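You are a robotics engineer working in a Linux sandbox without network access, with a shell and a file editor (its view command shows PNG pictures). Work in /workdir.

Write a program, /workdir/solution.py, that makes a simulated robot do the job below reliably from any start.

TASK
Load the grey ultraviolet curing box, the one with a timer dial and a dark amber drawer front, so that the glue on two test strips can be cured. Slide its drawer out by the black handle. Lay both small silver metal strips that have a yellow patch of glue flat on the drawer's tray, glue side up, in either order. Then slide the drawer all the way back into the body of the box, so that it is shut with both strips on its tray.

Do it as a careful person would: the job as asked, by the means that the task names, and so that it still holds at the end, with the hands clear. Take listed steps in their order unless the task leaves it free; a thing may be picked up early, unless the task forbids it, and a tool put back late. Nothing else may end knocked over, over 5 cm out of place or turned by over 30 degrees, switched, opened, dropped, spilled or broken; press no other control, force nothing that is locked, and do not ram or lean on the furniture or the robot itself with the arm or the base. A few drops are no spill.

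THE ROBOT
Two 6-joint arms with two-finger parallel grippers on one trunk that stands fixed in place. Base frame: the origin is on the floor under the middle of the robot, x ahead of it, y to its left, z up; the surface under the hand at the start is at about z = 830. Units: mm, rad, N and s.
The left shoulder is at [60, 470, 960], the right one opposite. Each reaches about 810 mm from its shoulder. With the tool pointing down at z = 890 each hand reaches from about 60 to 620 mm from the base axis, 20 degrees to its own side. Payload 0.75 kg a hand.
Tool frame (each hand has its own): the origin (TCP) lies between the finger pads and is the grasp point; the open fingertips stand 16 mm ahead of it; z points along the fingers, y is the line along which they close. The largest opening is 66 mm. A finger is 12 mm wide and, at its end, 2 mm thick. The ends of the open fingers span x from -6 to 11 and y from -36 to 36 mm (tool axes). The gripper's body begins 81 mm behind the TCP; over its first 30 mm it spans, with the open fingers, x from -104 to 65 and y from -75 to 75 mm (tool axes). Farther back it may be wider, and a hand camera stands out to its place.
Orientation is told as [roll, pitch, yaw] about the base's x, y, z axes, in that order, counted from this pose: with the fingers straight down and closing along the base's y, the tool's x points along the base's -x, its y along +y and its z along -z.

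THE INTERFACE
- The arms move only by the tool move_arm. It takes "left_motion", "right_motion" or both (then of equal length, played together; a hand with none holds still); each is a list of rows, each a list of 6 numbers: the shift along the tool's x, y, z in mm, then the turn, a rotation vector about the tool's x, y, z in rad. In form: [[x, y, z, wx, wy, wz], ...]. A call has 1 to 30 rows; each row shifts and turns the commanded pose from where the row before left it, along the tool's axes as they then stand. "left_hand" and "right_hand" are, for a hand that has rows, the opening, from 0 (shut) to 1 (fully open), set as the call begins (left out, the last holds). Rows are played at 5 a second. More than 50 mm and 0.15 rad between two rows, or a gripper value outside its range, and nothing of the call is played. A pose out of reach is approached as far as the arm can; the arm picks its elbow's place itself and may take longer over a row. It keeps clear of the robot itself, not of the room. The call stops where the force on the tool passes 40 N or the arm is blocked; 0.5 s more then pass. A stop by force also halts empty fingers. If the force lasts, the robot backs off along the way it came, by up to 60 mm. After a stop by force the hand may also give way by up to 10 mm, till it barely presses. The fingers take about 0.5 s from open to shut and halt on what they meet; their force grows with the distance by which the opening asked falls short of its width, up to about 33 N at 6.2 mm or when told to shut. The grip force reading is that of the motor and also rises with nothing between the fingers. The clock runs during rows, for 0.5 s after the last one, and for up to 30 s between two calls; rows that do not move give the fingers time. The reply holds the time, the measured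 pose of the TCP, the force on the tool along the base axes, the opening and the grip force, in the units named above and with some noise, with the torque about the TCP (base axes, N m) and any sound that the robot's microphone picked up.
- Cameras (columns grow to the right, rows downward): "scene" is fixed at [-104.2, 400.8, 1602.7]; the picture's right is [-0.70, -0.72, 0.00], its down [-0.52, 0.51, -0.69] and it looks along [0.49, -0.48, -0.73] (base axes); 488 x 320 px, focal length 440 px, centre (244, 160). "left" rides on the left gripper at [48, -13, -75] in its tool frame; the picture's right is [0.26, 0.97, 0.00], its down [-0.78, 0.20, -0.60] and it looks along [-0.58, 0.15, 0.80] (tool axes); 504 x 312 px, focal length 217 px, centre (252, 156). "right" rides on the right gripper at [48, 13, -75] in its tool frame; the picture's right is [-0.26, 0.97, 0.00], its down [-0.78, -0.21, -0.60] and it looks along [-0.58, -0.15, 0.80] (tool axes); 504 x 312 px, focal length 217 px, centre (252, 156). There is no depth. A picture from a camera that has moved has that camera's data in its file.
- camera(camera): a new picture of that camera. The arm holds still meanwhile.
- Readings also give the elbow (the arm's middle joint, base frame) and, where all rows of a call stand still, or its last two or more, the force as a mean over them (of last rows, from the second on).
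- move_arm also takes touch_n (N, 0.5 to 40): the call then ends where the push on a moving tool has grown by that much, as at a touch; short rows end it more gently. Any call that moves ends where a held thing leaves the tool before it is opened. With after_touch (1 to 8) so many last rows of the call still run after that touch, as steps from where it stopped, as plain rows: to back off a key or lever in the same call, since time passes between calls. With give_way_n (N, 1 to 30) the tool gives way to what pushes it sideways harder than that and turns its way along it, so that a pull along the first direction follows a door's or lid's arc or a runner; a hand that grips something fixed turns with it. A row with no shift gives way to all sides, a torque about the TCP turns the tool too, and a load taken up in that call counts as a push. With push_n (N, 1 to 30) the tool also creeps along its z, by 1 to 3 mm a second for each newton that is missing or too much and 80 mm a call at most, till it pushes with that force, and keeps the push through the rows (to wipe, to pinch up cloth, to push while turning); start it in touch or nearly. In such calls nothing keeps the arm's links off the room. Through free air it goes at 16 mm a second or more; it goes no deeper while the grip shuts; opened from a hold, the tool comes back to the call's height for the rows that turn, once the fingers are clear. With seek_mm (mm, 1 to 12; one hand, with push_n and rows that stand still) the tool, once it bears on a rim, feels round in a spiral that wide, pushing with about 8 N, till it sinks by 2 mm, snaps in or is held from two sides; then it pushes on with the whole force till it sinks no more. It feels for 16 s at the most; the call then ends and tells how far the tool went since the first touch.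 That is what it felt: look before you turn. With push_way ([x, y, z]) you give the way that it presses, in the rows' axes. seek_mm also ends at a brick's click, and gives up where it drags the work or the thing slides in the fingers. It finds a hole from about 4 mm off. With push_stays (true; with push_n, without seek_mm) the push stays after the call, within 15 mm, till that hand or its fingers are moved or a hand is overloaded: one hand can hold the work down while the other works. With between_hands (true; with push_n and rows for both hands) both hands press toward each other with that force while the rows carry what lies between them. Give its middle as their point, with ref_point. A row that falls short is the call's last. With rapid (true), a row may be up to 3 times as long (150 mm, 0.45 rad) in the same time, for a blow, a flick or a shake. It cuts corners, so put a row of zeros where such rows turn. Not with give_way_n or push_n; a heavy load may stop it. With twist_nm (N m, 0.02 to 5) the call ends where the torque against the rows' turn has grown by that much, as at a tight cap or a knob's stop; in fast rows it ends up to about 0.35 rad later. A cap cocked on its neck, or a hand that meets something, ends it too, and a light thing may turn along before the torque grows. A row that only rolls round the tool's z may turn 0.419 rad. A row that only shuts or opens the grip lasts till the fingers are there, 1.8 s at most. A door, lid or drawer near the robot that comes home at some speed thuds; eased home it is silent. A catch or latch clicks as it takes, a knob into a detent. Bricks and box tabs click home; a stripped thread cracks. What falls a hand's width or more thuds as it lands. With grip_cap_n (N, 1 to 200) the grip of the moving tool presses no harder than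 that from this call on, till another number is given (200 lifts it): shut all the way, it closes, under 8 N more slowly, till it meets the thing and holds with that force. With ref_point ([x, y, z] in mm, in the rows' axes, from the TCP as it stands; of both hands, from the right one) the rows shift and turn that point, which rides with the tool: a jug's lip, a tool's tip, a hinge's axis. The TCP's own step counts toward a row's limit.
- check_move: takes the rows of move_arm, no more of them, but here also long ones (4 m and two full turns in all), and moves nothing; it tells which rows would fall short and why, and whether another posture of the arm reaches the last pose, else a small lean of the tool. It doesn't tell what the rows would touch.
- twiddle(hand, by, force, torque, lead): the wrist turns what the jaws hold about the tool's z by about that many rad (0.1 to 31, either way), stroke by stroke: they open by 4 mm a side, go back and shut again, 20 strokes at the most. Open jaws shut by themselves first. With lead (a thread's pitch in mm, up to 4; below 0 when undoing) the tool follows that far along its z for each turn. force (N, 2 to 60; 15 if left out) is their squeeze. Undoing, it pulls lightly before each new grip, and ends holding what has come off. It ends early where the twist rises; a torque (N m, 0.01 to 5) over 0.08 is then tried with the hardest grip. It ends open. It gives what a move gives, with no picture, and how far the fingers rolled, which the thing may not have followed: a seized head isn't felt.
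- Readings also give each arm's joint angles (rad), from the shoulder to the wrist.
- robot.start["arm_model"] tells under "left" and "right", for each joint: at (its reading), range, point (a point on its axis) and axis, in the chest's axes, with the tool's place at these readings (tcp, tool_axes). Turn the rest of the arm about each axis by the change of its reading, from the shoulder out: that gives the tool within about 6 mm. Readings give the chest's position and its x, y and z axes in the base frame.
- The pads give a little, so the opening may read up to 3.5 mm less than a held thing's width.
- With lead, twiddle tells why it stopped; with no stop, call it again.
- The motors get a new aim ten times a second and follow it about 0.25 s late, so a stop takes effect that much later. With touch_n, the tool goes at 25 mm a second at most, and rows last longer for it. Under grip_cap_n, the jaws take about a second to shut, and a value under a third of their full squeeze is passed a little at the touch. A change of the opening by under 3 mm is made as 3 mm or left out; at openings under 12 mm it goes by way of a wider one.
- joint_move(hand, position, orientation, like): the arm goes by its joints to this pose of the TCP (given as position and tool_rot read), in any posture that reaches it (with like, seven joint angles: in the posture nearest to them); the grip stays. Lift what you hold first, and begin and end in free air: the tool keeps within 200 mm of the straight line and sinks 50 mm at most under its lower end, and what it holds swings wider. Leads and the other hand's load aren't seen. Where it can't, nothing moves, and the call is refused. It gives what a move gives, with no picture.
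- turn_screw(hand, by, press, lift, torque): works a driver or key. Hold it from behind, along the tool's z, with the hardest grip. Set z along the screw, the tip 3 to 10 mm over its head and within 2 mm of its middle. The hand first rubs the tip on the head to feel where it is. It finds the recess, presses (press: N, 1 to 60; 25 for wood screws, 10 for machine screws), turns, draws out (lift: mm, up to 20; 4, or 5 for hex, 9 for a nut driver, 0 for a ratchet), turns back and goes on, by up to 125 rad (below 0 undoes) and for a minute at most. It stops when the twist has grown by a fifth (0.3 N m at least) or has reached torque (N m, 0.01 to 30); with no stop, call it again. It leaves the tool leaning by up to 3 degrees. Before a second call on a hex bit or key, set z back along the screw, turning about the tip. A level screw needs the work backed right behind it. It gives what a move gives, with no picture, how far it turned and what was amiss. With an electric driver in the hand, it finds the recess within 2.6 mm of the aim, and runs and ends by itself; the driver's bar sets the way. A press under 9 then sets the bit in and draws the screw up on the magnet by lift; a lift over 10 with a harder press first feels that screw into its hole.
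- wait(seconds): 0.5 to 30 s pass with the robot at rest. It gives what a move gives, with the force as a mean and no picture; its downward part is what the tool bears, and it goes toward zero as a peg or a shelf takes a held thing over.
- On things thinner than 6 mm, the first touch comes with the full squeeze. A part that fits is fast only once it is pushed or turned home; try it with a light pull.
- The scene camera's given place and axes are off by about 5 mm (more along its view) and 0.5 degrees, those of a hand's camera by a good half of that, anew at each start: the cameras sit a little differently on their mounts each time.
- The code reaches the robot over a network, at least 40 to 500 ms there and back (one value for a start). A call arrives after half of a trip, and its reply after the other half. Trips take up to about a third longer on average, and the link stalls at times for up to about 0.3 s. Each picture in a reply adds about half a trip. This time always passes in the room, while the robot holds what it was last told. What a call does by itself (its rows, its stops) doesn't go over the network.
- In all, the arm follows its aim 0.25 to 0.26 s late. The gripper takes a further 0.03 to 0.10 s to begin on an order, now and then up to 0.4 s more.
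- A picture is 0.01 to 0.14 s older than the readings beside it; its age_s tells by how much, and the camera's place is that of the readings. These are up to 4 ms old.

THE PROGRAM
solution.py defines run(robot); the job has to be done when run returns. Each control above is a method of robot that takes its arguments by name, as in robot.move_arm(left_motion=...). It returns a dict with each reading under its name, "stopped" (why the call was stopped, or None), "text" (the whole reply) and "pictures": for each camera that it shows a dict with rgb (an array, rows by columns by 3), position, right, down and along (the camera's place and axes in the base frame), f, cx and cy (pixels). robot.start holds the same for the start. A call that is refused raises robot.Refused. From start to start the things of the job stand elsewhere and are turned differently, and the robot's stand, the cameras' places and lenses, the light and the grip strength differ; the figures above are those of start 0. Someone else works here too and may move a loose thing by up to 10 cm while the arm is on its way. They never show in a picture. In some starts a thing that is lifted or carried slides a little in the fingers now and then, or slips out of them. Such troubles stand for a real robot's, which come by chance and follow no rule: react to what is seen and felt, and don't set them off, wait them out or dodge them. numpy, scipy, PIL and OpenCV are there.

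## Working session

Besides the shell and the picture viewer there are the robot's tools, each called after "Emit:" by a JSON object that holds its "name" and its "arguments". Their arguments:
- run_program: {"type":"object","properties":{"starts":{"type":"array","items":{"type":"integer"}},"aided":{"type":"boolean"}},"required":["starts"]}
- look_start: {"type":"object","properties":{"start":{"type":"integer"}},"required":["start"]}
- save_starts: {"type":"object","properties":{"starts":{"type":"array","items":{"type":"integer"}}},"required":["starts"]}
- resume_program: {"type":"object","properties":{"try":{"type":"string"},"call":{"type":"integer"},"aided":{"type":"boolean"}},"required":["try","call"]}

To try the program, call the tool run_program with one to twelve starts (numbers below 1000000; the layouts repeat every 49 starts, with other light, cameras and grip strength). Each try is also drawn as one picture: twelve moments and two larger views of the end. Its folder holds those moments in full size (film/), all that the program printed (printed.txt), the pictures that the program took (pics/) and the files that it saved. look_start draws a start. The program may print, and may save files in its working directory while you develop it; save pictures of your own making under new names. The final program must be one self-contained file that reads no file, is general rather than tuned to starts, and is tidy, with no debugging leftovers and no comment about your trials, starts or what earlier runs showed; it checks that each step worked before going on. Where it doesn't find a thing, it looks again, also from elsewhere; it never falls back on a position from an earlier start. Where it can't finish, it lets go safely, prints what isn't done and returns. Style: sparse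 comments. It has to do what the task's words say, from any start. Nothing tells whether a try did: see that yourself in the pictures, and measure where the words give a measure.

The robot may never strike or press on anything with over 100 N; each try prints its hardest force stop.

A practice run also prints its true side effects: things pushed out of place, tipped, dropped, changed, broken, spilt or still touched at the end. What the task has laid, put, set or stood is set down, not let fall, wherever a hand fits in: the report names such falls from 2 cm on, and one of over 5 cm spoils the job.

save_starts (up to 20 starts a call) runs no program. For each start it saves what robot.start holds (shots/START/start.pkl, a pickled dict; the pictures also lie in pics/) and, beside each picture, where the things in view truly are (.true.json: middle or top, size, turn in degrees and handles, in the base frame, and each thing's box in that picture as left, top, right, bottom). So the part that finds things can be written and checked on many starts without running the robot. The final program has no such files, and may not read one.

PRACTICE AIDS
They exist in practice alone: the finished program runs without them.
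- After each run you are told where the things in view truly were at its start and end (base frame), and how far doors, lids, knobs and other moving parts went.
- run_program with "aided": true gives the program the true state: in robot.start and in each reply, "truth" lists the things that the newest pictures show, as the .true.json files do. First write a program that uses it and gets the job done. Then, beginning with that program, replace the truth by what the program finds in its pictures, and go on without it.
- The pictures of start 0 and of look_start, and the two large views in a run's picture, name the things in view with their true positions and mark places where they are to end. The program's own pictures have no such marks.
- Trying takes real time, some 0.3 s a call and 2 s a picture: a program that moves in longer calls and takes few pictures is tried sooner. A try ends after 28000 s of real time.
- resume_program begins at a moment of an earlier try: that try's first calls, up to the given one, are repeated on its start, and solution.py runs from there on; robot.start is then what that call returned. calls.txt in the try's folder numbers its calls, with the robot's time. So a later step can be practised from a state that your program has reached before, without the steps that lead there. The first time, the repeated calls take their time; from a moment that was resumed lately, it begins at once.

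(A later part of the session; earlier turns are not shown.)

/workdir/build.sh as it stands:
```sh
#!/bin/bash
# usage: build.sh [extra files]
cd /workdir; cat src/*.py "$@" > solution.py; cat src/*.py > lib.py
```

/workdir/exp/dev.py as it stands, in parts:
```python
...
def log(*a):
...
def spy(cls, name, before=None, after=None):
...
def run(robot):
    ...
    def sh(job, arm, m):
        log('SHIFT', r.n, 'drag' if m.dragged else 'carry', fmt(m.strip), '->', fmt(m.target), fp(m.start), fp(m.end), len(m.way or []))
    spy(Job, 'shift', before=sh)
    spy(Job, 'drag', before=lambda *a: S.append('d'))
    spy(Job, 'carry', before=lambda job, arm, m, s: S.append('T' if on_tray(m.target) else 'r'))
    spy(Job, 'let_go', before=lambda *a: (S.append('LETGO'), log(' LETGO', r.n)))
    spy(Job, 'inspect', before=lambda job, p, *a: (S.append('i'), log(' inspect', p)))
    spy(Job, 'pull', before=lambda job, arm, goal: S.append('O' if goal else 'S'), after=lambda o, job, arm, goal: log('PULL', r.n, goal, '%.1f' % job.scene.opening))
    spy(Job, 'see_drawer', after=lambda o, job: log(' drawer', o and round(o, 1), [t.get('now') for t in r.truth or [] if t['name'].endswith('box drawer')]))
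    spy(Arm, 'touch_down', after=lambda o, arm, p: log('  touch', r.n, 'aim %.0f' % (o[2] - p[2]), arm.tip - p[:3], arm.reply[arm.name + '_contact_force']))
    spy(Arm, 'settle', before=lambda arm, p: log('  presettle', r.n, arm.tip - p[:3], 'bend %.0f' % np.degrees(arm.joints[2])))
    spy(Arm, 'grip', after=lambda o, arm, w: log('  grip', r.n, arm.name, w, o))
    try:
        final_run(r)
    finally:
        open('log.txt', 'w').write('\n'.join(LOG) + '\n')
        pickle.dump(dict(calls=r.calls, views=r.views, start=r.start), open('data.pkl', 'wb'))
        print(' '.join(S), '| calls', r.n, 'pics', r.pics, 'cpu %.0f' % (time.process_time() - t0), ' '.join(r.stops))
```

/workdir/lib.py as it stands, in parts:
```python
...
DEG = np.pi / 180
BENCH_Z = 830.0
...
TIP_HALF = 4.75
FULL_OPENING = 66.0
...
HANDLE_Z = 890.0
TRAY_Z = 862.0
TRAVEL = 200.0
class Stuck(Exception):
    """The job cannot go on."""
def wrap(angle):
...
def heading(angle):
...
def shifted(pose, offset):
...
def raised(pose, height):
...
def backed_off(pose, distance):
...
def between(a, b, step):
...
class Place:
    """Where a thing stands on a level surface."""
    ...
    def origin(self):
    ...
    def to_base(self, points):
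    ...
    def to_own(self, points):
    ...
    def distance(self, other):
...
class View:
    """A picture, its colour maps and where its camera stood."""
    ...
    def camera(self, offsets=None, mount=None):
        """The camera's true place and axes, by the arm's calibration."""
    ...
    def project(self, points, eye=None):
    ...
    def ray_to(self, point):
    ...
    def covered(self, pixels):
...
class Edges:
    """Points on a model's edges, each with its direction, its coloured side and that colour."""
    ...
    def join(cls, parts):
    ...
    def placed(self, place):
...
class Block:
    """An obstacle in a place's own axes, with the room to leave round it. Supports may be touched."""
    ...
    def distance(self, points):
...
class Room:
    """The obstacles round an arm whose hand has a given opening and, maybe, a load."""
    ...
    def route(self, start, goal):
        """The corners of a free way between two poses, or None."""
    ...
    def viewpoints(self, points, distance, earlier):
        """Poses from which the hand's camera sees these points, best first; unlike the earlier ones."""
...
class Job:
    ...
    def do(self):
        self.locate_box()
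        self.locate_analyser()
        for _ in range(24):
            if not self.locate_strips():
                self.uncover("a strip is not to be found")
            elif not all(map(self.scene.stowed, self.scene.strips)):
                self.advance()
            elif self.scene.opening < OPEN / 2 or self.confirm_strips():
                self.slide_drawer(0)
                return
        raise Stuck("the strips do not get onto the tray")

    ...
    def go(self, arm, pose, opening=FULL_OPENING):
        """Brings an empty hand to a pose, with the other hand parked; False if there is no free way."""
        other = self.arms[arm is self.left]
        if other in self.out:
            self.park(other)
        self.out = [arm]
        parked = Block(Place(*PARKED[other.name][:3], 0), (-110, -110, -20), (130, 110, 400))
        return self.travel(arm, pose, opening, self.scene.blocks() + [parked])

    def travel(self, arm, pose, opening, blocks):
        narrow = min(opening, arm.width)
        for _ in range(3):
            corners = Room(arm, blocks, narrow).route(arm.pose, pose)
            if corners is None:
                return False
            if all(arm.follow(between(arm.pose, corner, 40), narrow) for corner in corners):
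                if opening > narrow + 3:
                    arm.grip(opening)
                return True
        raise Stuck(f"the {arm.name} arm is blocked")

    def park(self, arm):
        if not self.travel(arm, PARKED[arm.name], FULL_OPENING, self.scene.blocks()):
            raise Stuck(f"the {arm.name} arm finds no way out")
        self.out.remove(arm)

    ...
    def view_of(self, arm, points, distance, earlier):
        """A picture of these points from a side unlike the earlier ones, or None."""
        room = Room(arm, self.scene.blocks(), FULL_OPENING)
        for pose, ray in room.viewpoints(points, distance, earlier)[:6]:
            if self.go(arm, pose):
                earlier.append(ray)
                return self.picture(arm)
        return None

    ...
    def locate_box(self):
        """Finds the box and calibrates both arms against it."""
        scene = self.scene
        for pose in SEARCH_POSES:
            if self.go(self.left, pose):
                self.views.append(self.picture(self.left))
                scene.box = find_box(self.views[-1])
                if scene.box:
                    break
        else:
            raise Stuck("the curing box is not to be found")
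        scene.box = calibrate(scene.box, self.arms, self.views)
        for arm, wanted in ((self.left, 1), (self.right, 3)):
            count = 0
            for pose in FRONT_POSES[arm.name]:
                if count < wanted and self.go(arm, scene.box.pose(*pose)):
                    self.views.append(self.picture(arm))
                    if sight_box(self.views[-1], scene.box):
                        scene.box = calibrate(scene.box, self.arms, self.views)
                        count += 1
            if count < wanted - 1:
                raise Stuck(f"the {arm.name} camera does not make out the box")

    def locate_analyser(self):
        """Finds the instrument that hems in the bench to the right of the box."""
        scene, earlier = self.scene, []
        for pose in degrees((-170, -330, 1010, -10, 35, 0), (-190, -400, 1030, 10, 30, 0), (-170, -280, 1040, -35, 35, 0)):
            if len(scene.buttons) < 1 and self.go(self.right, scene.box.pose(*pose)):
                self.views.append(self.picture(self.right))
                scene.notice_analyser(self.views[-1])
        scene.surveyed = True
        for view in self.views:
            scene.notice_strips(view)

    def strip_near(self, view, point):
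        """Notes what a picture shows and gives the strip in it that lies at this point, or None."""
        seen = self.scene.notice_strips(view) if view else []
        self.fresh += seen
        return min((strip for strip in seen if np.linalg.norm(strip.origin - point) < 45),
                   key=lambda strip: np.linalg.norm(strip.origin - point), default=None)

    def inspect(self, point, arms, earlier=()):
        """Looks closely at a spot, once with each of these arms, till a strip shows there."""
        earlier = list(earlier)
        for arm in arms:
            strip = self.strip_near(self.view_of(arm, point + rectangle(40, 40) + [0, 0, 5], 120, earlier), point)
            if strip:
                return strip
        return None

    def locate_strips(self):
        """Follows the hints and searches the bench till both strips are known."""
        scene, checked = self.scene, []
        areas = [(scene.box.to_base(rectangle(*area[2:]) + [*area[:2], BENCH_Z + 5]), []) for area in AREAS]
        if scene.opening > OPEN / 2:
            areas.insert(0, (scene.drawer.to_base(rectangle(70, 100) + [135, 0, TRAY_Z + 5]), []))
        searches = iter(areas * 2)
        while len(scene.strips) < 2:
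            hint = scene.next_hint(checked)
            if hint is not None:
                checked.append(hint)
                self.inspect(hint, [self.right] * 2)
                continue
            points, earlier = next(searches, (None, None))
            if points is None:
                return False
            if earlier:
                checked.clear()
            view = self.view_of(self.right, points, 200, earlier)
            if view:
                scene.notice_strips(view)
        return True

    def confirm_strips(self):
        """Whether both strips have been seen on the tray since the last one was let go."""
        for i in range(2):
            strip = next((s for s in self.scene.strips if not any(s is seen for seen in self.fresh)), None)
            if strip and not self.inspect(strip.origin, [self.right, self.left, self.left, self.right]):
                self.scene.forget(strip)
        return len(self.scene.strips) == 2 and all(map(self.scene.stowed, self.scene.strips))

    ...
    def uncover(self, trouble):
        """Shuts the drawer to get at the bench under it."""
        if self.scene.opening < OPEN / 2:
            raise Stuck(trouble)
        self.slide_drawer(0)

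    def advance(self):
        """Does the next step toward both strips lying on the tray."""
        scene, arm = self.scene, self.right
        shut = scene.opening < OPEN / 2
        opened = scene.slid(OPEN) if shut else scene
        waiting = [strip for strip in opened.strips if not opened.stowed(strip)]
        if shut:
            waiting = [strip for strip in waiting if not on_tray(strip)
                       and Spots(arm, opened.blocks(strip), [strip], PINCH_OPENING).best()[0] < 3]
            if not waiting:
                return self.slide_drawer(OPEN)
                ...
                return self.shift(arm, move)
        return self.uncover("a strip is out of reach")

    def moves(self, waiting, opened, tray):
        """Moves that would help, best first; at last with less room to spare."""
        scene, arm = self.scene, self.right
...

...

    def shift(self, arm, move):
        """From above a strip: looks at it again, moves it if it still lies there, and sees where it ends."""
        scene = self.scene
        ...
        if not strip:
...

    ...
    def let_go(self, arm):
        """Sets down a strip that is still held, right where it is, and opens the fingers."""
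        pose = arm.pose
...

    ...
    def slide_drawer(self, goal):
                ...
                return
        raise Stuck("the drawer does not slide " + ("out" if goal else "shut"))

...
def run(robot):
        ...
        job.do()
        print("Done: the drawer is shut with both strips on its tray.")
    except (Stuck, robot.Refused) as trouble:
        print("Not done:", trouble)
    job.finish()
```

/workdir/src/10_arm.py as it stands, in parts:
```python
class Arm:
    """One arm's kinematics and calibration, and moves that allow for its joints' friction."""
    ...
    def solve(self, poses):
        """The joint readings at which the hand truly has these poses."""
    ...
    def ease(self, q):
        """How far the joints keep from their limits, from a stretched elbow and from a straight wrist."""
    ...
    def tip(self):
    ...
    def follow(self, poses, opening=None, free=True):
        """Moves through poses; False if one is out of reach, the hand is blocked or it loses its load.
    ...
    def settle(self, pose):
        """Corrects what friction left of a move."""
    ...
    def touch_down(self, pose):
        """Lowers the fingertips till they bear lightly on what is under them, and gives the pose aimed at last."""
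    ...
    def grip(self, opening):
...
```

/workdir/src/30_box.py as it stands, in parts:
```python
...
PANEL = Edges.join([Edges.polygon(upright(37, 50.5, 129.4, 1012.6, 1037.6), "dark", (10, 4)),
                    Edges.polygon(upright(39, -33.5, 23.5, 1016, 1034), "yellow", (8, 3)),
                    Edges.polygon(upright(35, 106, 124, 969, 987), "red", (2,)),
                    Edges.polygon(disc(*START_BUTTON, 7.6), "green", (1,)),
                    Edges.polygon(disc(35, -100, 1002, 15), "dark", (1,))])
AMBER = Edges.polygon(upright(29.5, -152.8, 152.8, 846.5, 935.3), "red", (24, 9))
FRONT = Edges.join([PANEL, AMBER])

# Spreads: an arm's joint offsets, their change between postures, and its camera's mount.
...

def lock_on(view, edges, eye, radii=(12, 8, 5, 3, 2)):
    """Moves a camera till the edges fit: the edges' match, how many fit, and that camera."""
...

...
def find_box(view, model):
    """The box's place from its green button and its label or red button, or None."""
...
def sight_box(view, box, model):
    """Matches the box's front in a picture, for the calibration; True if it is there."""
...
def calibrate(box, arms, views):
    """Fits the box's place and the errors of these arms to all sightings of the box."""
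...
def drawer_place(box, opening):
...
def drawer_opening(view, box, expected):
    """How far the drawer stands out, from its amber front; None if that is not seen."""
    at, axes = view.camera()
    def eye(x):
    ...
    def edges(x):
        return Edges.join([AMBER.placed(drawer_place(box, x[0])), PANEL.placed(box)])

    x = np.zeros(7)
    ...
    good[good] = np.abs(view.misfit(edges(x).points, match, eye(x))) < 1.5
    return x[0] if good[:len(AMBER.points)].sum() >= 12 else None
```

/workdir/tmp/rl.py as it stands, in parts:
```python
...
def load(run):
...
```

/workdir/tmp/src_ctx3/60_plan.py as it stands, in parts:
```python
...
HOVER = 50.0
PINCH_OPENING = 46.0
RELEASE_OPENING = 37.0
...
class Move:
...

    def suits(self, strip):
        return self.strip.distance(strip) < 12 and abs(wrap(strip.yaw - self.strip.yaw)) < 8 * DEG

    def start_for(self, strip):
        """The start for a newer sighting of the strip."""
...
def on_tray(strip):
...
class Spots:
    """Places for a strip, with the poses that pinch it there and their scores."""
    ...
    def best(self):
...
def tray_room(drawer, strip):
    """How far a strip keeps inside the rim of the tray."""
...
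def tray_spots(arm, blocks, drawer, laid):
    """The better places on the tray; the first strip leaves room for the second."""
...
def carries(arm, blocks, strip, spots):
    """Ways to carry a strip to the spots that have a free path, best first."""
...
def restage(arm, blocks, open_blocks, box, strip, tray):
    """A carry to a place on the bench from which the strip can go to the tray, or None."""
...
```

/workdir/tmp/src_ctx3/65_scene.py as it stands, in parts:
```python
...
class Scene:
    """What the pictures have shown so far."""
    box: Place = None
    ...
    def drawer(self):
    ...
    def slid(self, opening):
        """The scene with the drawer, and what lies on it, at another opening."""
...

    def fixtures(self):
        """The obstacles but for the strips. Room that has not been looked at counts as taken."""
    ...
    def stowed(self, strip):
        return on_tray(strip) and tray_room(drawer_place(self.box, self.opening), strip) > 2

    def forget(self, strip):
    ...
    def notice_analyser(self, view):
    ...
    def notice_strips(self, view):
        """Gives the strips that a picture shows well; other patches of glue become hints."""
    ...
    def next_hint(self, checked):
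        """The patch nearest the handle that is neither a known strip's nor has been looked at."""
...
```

View /workdir/tmp/m.png

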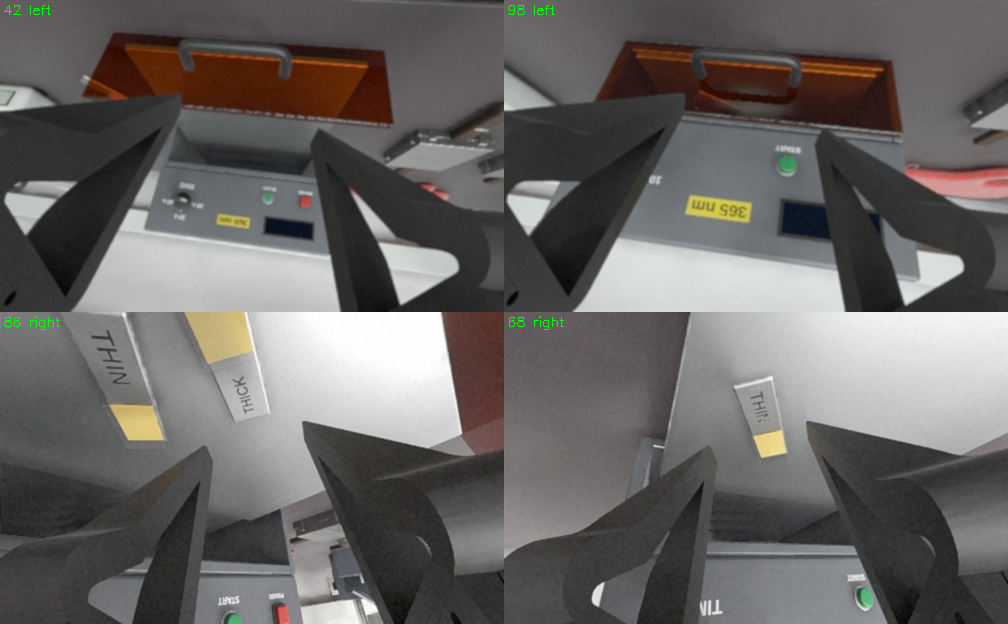

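```bash
cd /workdir && python - <<'EOF'
def sub(path, a, b):
    s = open(path).read()
    assert s.count(a) == 1, (path, s.count(a), a)
    open(path, 'w').write(s.replace(a, b))
p='src/30_box.py'
sub(p, '''FRONT = Edges.join([PANEL, AMBER])
''', '')
sub(p, '''def lock_on(''', '''def front(opening):
    return Edges.join([AMBER.placed(Place(-opening, 0, 0, 0)), PANEL])


def lock_on(''')
sub(p, '''    """How far the drawer stands out, from its amber front; None if that is not seen."""''',
 '''    """How far the drawer stands out, from its amber front; None unless that and the panel are where they belong."""''')
sub(p, '''        return Edges.join([AMBER.placed(drawer_place(box, x[0])), PANEL.placed(box)])
''', '''        return front(x[0]).placed(box)
''')
sub(p, '''    return x[0] if good[:len(AMBER.points)].sum() >= 12 else None''',
'''    amber, panel = np.split(good, [len(AMBER.points)])
    return x[0] if amber.sum() >= 12 and panel.sum() >= 20 else None''')

p='src/60_plan.py'
sub(p, '''    def suits(self, strip):
        return self.strip.distance(strip) < 12 and abs(wrap(strip.yaw - self.strip.yaw)) < 8 * DEG
''', '''    def suits(self, arm, strip):
        return (self.strip.distance(strip) < 12 and abs(wrap(strip.yaw - self.strip.yaw)) < 8 * DEG
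                and arm.ease(arm.solve(self.start_for(strip))) > -1.5 * DEG)
''')

p='src/65_scene.py'
sub(p, '''    def fixtures(self):''', '''    def with_box(self, box):
        """The scene with the box, and what lies on its tray, at another place."""
        def carried(strip):
            return Place(*box.to_base(self.box.to_own(strip.origin)), strip.yaw + box.yaw - self.box.yaw)

        return replace(self, box=box, strips=tuple(carried(s) if on_tray(s) else s for s in self.strips))

    def fixtures(self):''')
sub(p, '''        return on_tray(strip) and tray_room(drawer_place(self.box, self.opening), strip) > 2
''', '''        return on_tray(strip) and tray_room(self.drawer, strip) > 2

    def knows(self, strip):
        return any(other is strip for other in self.strips)
''')
EOF
cat > src/70_job.py <<'EOF'


def degrees(*poses):
    return np.array(poses) * [1, 1, 1, DEG, DEG, DEG]


PARKED = dict(zip(("left", "right"), degrees((300, 500, 1085, 0, 0, 0), (280, -300, 1085, 0, 0, 0))))
SEARCH_POSES = degrees((260, 150, 1080, -20, 60, 0), (230, 250, 1100, -35, 55, 0), (250, 60, 1100, -30, 50, 0),
                       (220, 330, 1120, 0, 60, 0), (260, -20, 1110, -55, 55, 0))
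# From the handle: poses to look from, and stretches of bench as x, y and half their sides.
FRONT_POSES = {"left": degrees((-130, 40, 1000, -20, 48, 0), (-120, 110, 960, -45, 40, 0),
                               (-170, 0, 1020, -30, 35, 0)),
               "right": degrees((-200, -200, 1030, 20, 40, 0), (-130, -120, 950, 45, 40, 0),
                                (-150, -150, 950, 75, 25, 0), (-160, -60, 1000, 35, 35, 0),
                                (-110, -170, 990, 60, 45, 0))}
ANALYSER_POSES = degrees((-170, -330, 1010, -10, 35, 0), (-190, -400, 1030, 10, 30, 0),
                         (-170, -280, 1040, -35, 35, 0))
DRAWER_POSES = degrees((-60, 30, 1000, -15, 32, 0), (-50, 70, 990, -40, 30, 0))
AREAS = ((-90, -280, 90, 120), (130, -280, 150, 80), (-90, -60, 90, 120), (-130, -480, 70, 100),
         (-90, 150, 90, 120))
HANDLE_TILT = 62 * DEG
HANDLE_OPENING = 40.0
OPEN = TRAVEL - 1


def rectangle(half_x, half_y):
    return np.array([(x * half_x, y * half_y, 0.0) for x in (-1, 0, 1) for y in (-1, 0, 1)])


class Job:
    """The left hand works the drawer and the right hand the strips."""

    def __init__(self, robot):
        self.robot = robot
        self.left, self.right = self.arms = [Arm(robot, "left"), Arm(robot, "right")]
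        self.scene = Scene()
        self.views = []
        self.confirmed = []
        self.unparked = list(self.arms)

    def do(self):
        self.locate_box()
        self.locate_analyser()
        for _ in range(24):
            if not self.locate_strips():
                self.uncover("a strip is not to be found")
            elif not all(map(self.scene.stowed, self.scene.strips)):
                self.advance()
            elif (self.scene.opening < OPEN / 2 or self.confirm_strips()) and self.slide_drawer(0):
                return
        raise Stuck("the strips do not get onto the tray")

    def finish(self):
        """Lets go of whatever is held and takes the hands clear."""
        if self.holds_strip(self.right):
            self.withdraw(self.right, self.let_go(self.right))
        if self.left.width < HANDLE_OPENING / 2:
            self.leave_handle(self.left)
        for arm in list(self.unparked):
            self.park(arm)

    def undone(self):
        missing = 2 - sum(map(self.scene.stowed, self.scene.strips))
        return ([f"{missing} of the 2 strips not on the tray"] * (missing > 0)
                + ["drawer not shut"] * (not self.drawer_at(0)))

    # Moving and looking

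    def go(self, arm, pose, opening=FULL_OPENING):
        """Brings an empty hand to a pose, with the other hand parked; False if there is no free way."""
        other = self.arms[arm is self.left]
        if other in self.unparked:
            self.park(other)
        self.unparked = [arm]
        parked = Block(Place(*PARKED[other.name][:3], 0), (-110, -110, -20), (130, 110, 400))
        return self.travel(arm, pose, opening, self.scene.blocks() + [parked])

    def travel(self, arm, pose, opening, blocks):
        narrow = min(opening, arm.width)
        for _ in range(3):
            corners = Room(arm, blocks, narrow).route(arm.pose, pose)
            if corners is None:
                return False
            if all(arm.follow(between(arm.pose, corner, 40), narrow) for corner in corners):
                if opening > narrow + 3:
                    arm.grip(opening)
                return True
        raise Stuck(f"the {arm.name} arm is blocked")

    def park(self, arm):
        if not self.travel(arm, PARKED[arm.name], FULL_OPENING, self.scene.blocks()):
            raise Stuck(f"the {arm.name} arm finds no way out")
        self.unparked.remove(arm)

    def picture(self, arm):
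        return View(self.robot.camera(camera=arm.name)["pictures"][arm.name], arm)

    def view_of(self, arm, points, distance, earlier):
        """A picture of these points from a side unlike the earlier ones, or None."""
        room = Room(arm, self.scene.blocks(), FULL_OPENING)
        for pose, ray in room.viewpoints(points, distance, earlier)[:6]:
            if self.go(arm, pose):
                earlier.append(ray)
                return self.picture(arm)
        return None

    # Finding things

    def search_box(self):
        for pose in SEARCH_POSES:
            if self.go(self.left, pose):
                view = self.picture(self.left)
                box = find_box(view, front(self.scene.opening))
                if box:
                    return box, view
        raise Stuck("the curing box is not to be found")

    def locate_box(self):
        """Finds the box and calibrates both arms against it."""
        scene = self.scene
        box, view = self.search_box()
        self.views.append(view)
        scene.box = calibrate(box, self.arms, self.views)
        for arm, wanted in ((self.left, 1), (self.right, 3)):
            count = 0
            for pose in FRONT_POSES[arm.name]:
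                if count < wanted and self.go(arm, scene.box.pose(*pose)):
                    self.views.append(self.picture(arm))
                    if sight_box(self.views[-1], scene.box, front(scene.opening)):
                        scene.box = calibrate(scene.box, self.arms, self.views)
                        count += 1
            if count < wanted - 1:
                raise Stuck(f"the {arm.name} camera does not make out the box")

    def box_moved(self):
        """Finds the box anew and tells whether it stands elsewhere now."""
        box, view = self.search_box()
        box, old = calibrate(box, [], [view]), self.scene.box
        moved = box.distance(old) > 10 or abs(box.yaw - old.yaw) > 3 * DEG
        if moved:
            self.scene, self.confirmed = self.scene.with_box(box), []
        return moved

    def locate_analyser(self):
        """Finds the instrument that hems in the bench to the right of the box."""
        scene = self.scene
        for pose in ANALYSER_POSES:
            if not scene.buttons and self.go(self.right, scene.box.pose(*pose)):
                self.views.append(self.picture(self.right))
                scene.notice_analyser(self.views[-1])
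        scene.surveyed = True
        for view in self.views:
            scene.notice_strips(view)

    def strip_near(self, view, point):
        """Notes what a picture shows and gives the strip in it that lies at this point, or None."""
        seen = self.scene.notice_strips(view) if view else []
        self.confirmed += seen
        return min((strip for strip in seen if np.linalg.norm(strip.origin - point) < 45),
                   key=lambda strip: np.linalg.norm(strip.origin - point), default=None)

    def inspect(self, point, arms, earlier=()):
        """Looks closely at a spot, once with each of these arms, till a strip shows there."""
        earlier = list(earlier)
        for arm in arms:
            strip = self.strip_near(self.view_of(arm, point + rectangle(40, 40) + [0, 0, 5], 120, earlier), point)
            if strip:
                return strip
        return None

    def locate_strips(self):
        """Follows the hints and searches the bench till both strips are known."""
        scene, checked = self.scene, []
        areas = [(scene.box.to_base(rectangle(*area[2:]) + [*area[:2], BENCH_Z + 5]), []) for area in AREAS]
        if scene.opening > OPEN / 2:
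            areas.insert(0, (scene.drawer.to_base(rectangle(70, 100) + [135, 0, TRAY_Z + 5]), []))
        searches = iter(areas * 2)
        while len(scene.strips) < 2:
            hint = scene.next_hint(checked)
            if hint is not None:
                checked.append(hint)
                self.inspect(hint, [self.right] * 2)
                continue
            points, earlier = next(searches, (None, None))
            if points is None:
                return False
            if earlier:
                checked.clear()
            view = self.view_of(self.right, points, 200, earlier)
            if view:
                scene.notice_strips(view)
        return True

    def confirm_strips(self):
        """Whether both strips have been seen on the tray since the last one was let go."""
        scene = self.scene
        for strip in scene.strips:
            if (scene.knows(strip) and not any(strip is seen for seen in self.confirmed)
                    and not self.inspect(strip.origin, [self.right, self.left, self.left, self.right])):
                scene.forget(strip)
        return len(scene.strips) == 2 and all(map(scene.stowed, scene.strips))

    # The strips

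    def uncover(self, trouble):
        """Shuts the drawer to get at the bench under it."""
        if self.scene.opening < OPEN / 2:
            raise Stuck(trouble)
        self.slide_drawer(0)

    def advance(self):
        """Does the next step toward both strips lying on the tray."""
        scene, arm = self.scene, self.right
        opened = scene if self.drawer_at(OPEN) else scene.slid(OPEN)
        waiting = [strip for strip in opened.strips if not opened.stowed(strip)]
        if opened is not scene:
            waiting = [strip for strip in waiting if not on_tray(strip)
                       and Spots(arm, opened.blocks(strip), [strip], PINCH_OPENING).best()[0] < 3]
            if not waiting:
                return self.slide_drawer(OPEN)
        tray = tray_spots(arm, opened.fixtures(), opened.drawer, list(filter(opened.stowed, opened.strips)))
        for move in self.moves(waiting, opened, tray):
            if move and self.go(arm, backed_off(move.start, HOVER), 0 if move.dragged else PINCH_OPENING):
                return self.shift(arm, move)
        return self.uncover("a strip is out of reach")

    def moves(self, waiting, opened, tray):
        """Moves that would help, best first; at last with less room to spare."""
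        scene, arm = self.scene, self.right
        for slack in (0, 4, 7):
            def blocks(state, strip):
                return [block if block.support else replace(block, margin=block.margin - slack)
                        for block in state.blocks(strip)]

            for strip in waiting if scene is opened else ():
                yield from itertools.islice(carries(arm, blocks(scene, strip), strip, tray), 2)
            for strip in waiting:
                yield restage(arm, blocks(scene, strip), opened.blocks(strip), scene.box, strip, tray)
                yield drag(arm, blocks(scene, strip), scene.box, strip)

    def shift(self, arm, move):
        """From above a strip: looks at it again, moves it if it still lies there, and sees where it ends."""
        scene, hover = self.scene, arm.pose
        view = self.picture(arm)
        strip = self.strip_near(view, move.strip.origin)
        if not strip and scene.knows(move.strip):
            strip = self.inspect(move.strip.origin, [arm] * 3, [view.ray_to(move.strip.origin)])
            if not strip:
                scene.forget(move.strip)
            elif move.suits(arm, strip) and not self.go(arm, hover, 0 if move.dragged else PINCH_OPENING):
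                return
        if not strip or not move.suits(arm, strip):
            return
        scene.forget(strip)
        pressed, expected = (self.drag if move.dragged else self.carry)(arm, move, move.start_for(strip))
        self.withdraw(arm, pressed)
        scene.hints, self.confirmed = (), []
        view = self.picture(arm)
        if not self.strip_near(view, expected) and len(scene.strips) < 2:
            self.inspect(expected, [arm] * 2, [view.ray_to(expected)])

    def withdraw(self, arm, pressed):
        clear = np.r_[pressed[:2], arm.tip[2], pressed[3:]]
        arm.follow(np.vstack([between(pressed, raised(clear, 14), 6),
                              between(raised(clear, 14), backed_off(clear, HOVER), 24)]), free=False)
        arm.grip(PINCH_OPENING)

    def drag(self, arm, move, start):
        """Gives the last pose aimed at and where the strip should lie now."""
        pose = arm.touch_down(start)
        way = move.target.origin - move.strip.origin
        legs = int(np.linalg.norm(way) / 50) + 1
        for _ in range(legs):
            pressed = np.r_[pose[:2], arm.tip[2] - 9, pose[3:]]
            pose = shifted(pressed, way / legs)
            if not arm.follow(np.vstack([pressed, pressed, between(pressed, pose, 16)]), free=False):
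                pose = arm.pose
                break
        return pose, move.strip.origin + np.r_[(arm.tip - start[:3])[:2], 0]

    def holds_strip(self, arm):
        return 19 < arm.width < 30

    def carry(self, arm, move, start):
        """Gives the last pose aimed at and where the strip should lie now."""
        pressed = arm.touch_down(start)
        arm.grip(0)
        if not self.holds_strip(arm):
            arm.grip(PINCH_OPENING)
            return pressed, move.strip.origin
        bias = np.clip(arm.tip[2] - start[2], -4, 8)
        lifted = np.r_[start[:2], move.way[0][2] + bias, start[3:]]
        going = arm.follow(between(pressed, lifted, 5), free=False)
        for corner in move.way[1:]:
            going = going and self.holds_strip(arm) and arm.follow(between(arm.pose, raised(corner, bias), 14))
        if going and self.holds_strip(arm):
            pressed = arm.touch_down(raised(move.end, max(bias - 4, 0)))
            arm.grip(RELEASE_OPENING)
            return pressed, move.target.origin
        return self.let_go(arm), np.r_[arm.tip[:2] + move.strip.origin[:2] - start[:2], self.level_under(arm)]

    def level_under(self, arm):
        x, y, _ = self.scene.drawer.to_own(arm.tip)
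        return TRAY_Z if x > 37 and abs(y) < 140 else BENCH_Z

    def let_go(self, arm):
        """Sets down a strip that is still held, right where it is, and opens the fingers."""
        pose = arm.pose
        if self.holds_strip(arm):
            pose = arm.touch_down(np.r_[pose[:2], self.level_under(arm) + TIP_HALF * np.sin(pose[4]), pose[3:]])
        arm.grip(RELEASE_OPENING)
        return pose

    # The drawer

    def drawer_at(self, goal):
        return abs(self.scene.opening - goal) < (8 if goal else 4)

    def handle_pose(self):
        return backed_off(self.scene.drawer.pose(0, 0, HANDLE_Z, 0, HANDLE_TILT, np.pi / 2), -11)

    def see_drawer(self):
        """Measures the drawer's opening from in front of it; False if the box is not seen at its place."""
        for pose in DRAWER_POSES:
            if self.go(self.left, self.scene.drawer.pose(*pose)):
                opening = drawer_opening(self.picture(self.left), self.scene.box, self.scene.opening)
                if opening is not None:
                    self.scene = self.scene.slid(np.clip(opening, 0, TRAVEL))
                    return True
        return False

    def slide_drawer(self, goal):
        """Slides the drawer till it is seen to stand at this opening; False if the box has been moved."""
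        for tries_left in range(4, -1, -1):
            if not self.see_drawer() and self.box_moved():
                return False
            if self.drawer_at(goal):
                return True
            if tries_left and self.go(self.left, backed_off(self.handle_pose(), 70), HANDLE_OPENING):
                self.pull(self.left, goal)
        raise Stuck("the drawer does not slide " + ("out" if goal else "shut"))

    def pull(self, arm, goal):
        """One go at the handle. It aims past the end of the travel, since the arm gives."""
        grasp = self.handle_pose()
        if arm.follow(between(arm.pose, grasp, 12)):
            arm.settle(grasp)
            if 3 < arm.grip(0) < 16:
                inward, first = heading(self.scene.box.yaw), arm.tip
                end = shifted(grasp, (self.scene.opening - goal + (-4 if goal else 10)) * inward)
                near = between(end, grasp, 28)[0]
                arm.follow(np.vstack([between(grasp, near, 12), between(near, end, 4)]), free=False)
                self.scene = self.scene.slid(np.clip(self.scene.opening - (arm.tip - first) @ inward, 0, TRAVEL))
        self.leave_handle(arm)

    def leave_handle(self, arm):
        arm.grip(HANDLE_OPENING)
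        arm.follow(between(arm.pose, backed_off(arm.pose, 70), 12))


def run(robot):
    job = Job(robot)
    for step in (job.do, job.finish):
        try:
            step()
        except Exception as trouble:
            print("Trouble:", trouble)
    undone = job.undone()
    print("Not done: " + "; ".join(undone) if undone else "Done: the drawer is shut with both strips on its tray.")
EOF
python - <<'EOF'
s=open('/workdir/exp/dev.py').read()
s=s.replace("""    spy(Job, 'see_drawer', after=lambda o, job: log(' drawer', o and round(o, 1), [t.get('now') for t in r.truth or [] if t['name'].endswith('box drawer')]))
""","""    do_ = drawer_opening
    def do2(v, b, e):
        o = do_(v, b, e); log(' drawer', o and round(o, 1), [t.get('now') for t in r.truth or [] if t['name'].endswith('box drawer')]); S.append('(%s)' % ('-' if o is None else '%.0f' % o)); return o
    globals()['drawer_opening'] = do2
    spy(Job, 'box_moved', after=lambda o, job: S.append('BOXMOVED' if o else 'boxsame'))
    jd = Job.do
    def jd2(job):
        try: jd(job)
        except Exception:
            import traceback; log(traceback.format_exc()); raise
    Job.do = jd2
""")
open('/workdir/exp/dev.py','w').write(s)
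EOF
./build.sh exp/dev.py && python - <<'EOF'
import sys; sys.path.insert(0,'/workdir/tmp'); sys.path.insert(0,'/workdir')
from rl import *
for run in ('016_start48','015_start5','015_start48'):
    A,V=load(run)
    for n,v in V.items():
        if v.name=='left' and n>10:
            print(run,n,v.scene.opening,drawer_opening(v,v.scene.box,v.scene.opening),[drawer_opening(v,v.scene.box.moved(np.array(d,float)),v.scene.opening) for d in ((30,0,0),(-30,0,0),(0,25,0),(0,-60,0),(80,40,0))])
EOF
```

```text
016_start48 42 199.5516409642708 198.38207781450663 [np.float64(179.40482217369404), np.float64(197.644259648944), np.float64(197.07382504469484), None, None]
016_start48 98 0.0 2.0999614697405797 [np.float64(2.181876967637589), None, None, None, None]
015_start5 38 196.7343617854291 197.2847182668939 [np.float64(177.46912157902963), np.float64(196.8729328432326), np.float64(197.0259134559551), None, None]
015_start5 123 0.0 7.133449340192962 [np.float64(7.431309348513629), None, None, None, None]
015_start5 138 0.0 5.295452070748112 [np.float64(5.583713293607532), None, None, None, None]
015_start5 149 0.4226157955203158 5.711117563804791 [np.float64(5.9791185159865), None, None, None, None]
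015_start5 159 2.8961268989724296 6.735023938932298 [np.float64(7.027758423679486), None, None, None, None]
015_start48 62 200.0 198.08768499448755 [np.float64(199.6878040575765), np.float64(197.76610148722557), np.float64(196.94178839868457), None, None]
015_start48 121 0.7852156872548619 7.395359054096535 [np.float64(7.706776896683245), None, None, None, None]
015_start48 131 2.7792765678053044 6.924184056063624 [np.float64(7.130618749307229), None, None, None, None]
015_start48 142 1.1301348991288611 6.671479315476833 [np.float64(6.844656881041754), None, None, None, None]
015_start48 152 2.9255013010686386 6.068107501472449 [np.float64(6.188517766588959), None, None, None, None]
```

```bash
cd /workdir && python - <<'EOF'
import sys,inspect; sys.path.insert(0,'/workdir/tmp'); sys.path.insert(0,'/workdir')
from rl import *
import lib
src=inspect.getsource(lib.drawer_opening).replace("return x[0] if amber.sum() >= 12 and panel.sum() >= 20 else None","return np.r_[x[:4],np.degrees(x[4:]),amber.sum(),panel.sum()]")
exec(src,lib.__dict__)
for run in ('016_start48','015_start5','015_start48'):
    A,V=load(run)
    for n,v in list(V.items()):
        if v.name=='left' and 10<n<125:
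            print(run,n,round(v.scene.opening))
            for d in ((0,0,0),(15,0,0),(30,0,0),(-30,0,0),(0,15,0),(0,25,0)): print('   ',d,lib.drawer_opening(v,v.scene.box.moved(np.array(d,float)),v.scene.opening))
EOF
```

```text
016_start48 42 200
    (0, 0, 0) [198.4   0.1  -0.6  -0.7   0.4  -0.6   0.5  46.   65. ]
    (15, 0, 0) [179.1  17.7   0.4  14.8   0.6   1.7   0.3  36.   65. ]
    (30, 0, 0) [179.4  32.4   0.3  14.8   0.6   1.7   0.3  36.   65. ]
    (-30, 0, 0) [197.6 -29.1  -0.4  -0.8   0.4  -0.6   0.4  46.   64. ]
    (0, 15, 0) [197.3   0.2   0.5  -0.1   0.2  -0.6   0.2  30.   28. ]
    (0, 25, 0) [197.1   0.   -0.5  -0.    0.   -0.6  -0.   29.   24. ]
016_start48 98 0
    (0, 0, 0) [ 2.1 -0.3 -4.2  1.5  0.5  1.4  0.2 39.  40. ]
    (15, 0, 0) [ 2.2 14.5 -4.2  1.4  0.5  1.4  0.2 39.  40. ]
    (30, 0, 0) [ 2.2 29.5 -4.1  1.4  0.5  1.4  0.2 39.  40. ]
    (-30, 0, 0) [27.1  0.  -2.1 -0.  -0.  -0.  -0.1 14.   3. ]
    (0, 15, 0) [ 4.4 -3.3 -0.9  2.1  0.3  1.5 -0.1 26.  17. ]
    (0, 25, 0) [ 2.5 -0.8 -0.6  1.8  0.3  1.6 -0.  26.  11. ]
015_start5 38 197
    (0, 0, 0) [197.3   0.6  -0.1  -2.9   0.1  -0.5   0.2  45.   72. ]
    (15, 0, 0) [196.9  16.   -0.1  -2.9   0.1  -0.5   0.2  45.   72. ]
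    (30, 0, 0) [177.5  33.6   0.6  13.4   0.1   2.    0.1  38.   72. ]
    (-30, 0, 0) [196.9 -29.   -0.1  -2.9   0.1  -0.5   0.2  45.   72. ]
    (0, 15, 0) [179.8   0.6   0.   13.   -0.    1.9  -0.1  47.   29. ]
    (0, 25, 0) [197.    0.3  -1.6  -2.8  -0.   -0.5  -0.   30.   27. ]
015_start5 123 0
    (0, 0, 0) [ 7.1 -1.   0.4 -3.9  0.4 -0.1  0.2 42.  44. ]
    (15, 0, 0) [ 7.4 13.7  0.4 -3.9  0.4 -0.1  0.2 42.  44. ]
    (30, 0, 0) [ 7.4 28.7  0.4 -3.9  0.4 -0.1  0.2 42.  44. ]
    (-30, 0, 0) [ 31.8 -31.1   1.3  -3.4   0.4   0.   -0.    6.   44. ]
    (0, 15, 0) [10.5 -5.  -0.3 -3.9  0.2 -0.2 -0.  28.  19. ]
    (0, 25, 0) [ 6.   0.  -0.8 -3.8  0.2 -0.1 -0.  27.  14. ]
015_start48 62 200
    (0, 0, 0) [198.1   0.    0.7  -0.9   0.7  -0.7   0.4  48.   66. ]
    (15, 0, 0) [178.7  17.8   2.7  14.7   0.6   1.6   0.2  35.   66. ]
    (30, 0, 0) [199.7  28.3   0.7  -0.9   0.7  -0.8   0.4  49.   65. ]
    (-30, 0, 0) [197.8 -29.6   1.1  -1.    0.6  -0.7   0.4  48.   67. ]
    (0, 15, 0) [197.3  -0.1  -0.5  -0.4   0.1  -0.7  -0.1  35.   28. ]
    (0, 25, 0) [196.9   0.1   0.4  -0.8   0.3  -0.8   0.1  33.   23. ]
015_start48 121 1
    (0, 0, 0) [ 7.4 -0.9 -1.7 -0.3  0.6  0.8 -0.  44.  41. ]
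    (15, 0, 0) [ 7.7 13.7 -1.5 -0.3  0.6  0.8 -0.  43.  41. ]
    (30, 0, 0) [ 7.7 28.8 -1.5 -0.3  0.6  0.8 -0.  43.  41. ]
    (-30, 0, 0) [ 28.7 -30.8  -0.1  -3.    0.5   0.   -0.5   7.   41. ]
    (0, 15, 0) [ 7.3 -0.7 -0.1  0.1  0.4  1.  -0.2 27.  16. ]
    (0, 25, 0) [ 6.8 -0.1 -2.4 -0.   0.1  1.1 -0.5 27.  12. ]
```

```bash
cd /workdir && python - <<'EOF'
def sub(path, a, b):
    s = open(path).read()
    assert s.count(a) == 1, (path, s.count(a), a)
    open(path, 'w').write(s.replace(a, b))
sub('src/30_box.py','''    return x[0] if amber.sum() >= 12 and panel.sum() >= 20 else None''',
'''    visible = ~view.covered(view.project(box.to_base(PANEL.points), eye(x)))
    in_place = np.linalg.norm(x[1:4]) < 10 and panel.sum() >= max(15, 0.6 * visible.sum())
    return x[0] if in_place and amber.sum() >= 12 else None''')
EOF
./build.sh exp/dev.py && python - <<'EOF'
import sys,inspect; sys.path.insert(0,'/workdir/tmp'); sys.path.insert(0,'/workdir')
from rl import *
for run in ('016_start48','015_start5','015_start48'):
    A,V=load(run)
    for n,v in list(V.items()):
        if v.name=='left' and 10<n<125:
            print(run,n,[(lambda o: o and round(o))(drawer_opening(v,v.scene.box.moved(np.array(d,float)),v.scene.opening)) for d in ((0,0,0),(5,0,0),(15,0,0),(30,0,0),(-30,0,0),(0,15,0),(0,25,0))])
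            b=find_box(v,front(v.scene.opening)); print('    ',b and calibrate(b,[],[v]).origin-v.scene.box.origin)
EOF
```

```text
016_start48 42 [198, 200, None, None, None, None, None]
     [ 1.8 -2.2  0. ]
016_start48 98 [2, 2, None, None, None, None, None]
     [-1.3  6.   0. ]
015_start5 38 [197, 197, None, None, None, None, None]
     [-0.7 -2.4  0. ]
015_start5 123 [7, 8, None, None, None, None, None]
     None
015_start48 62 [198, 199, None, None, None, None, None]
     [ 3.  -3.5  0. ]
015_start48 121 [7, 8, None, None, None, None, None]
     None
```

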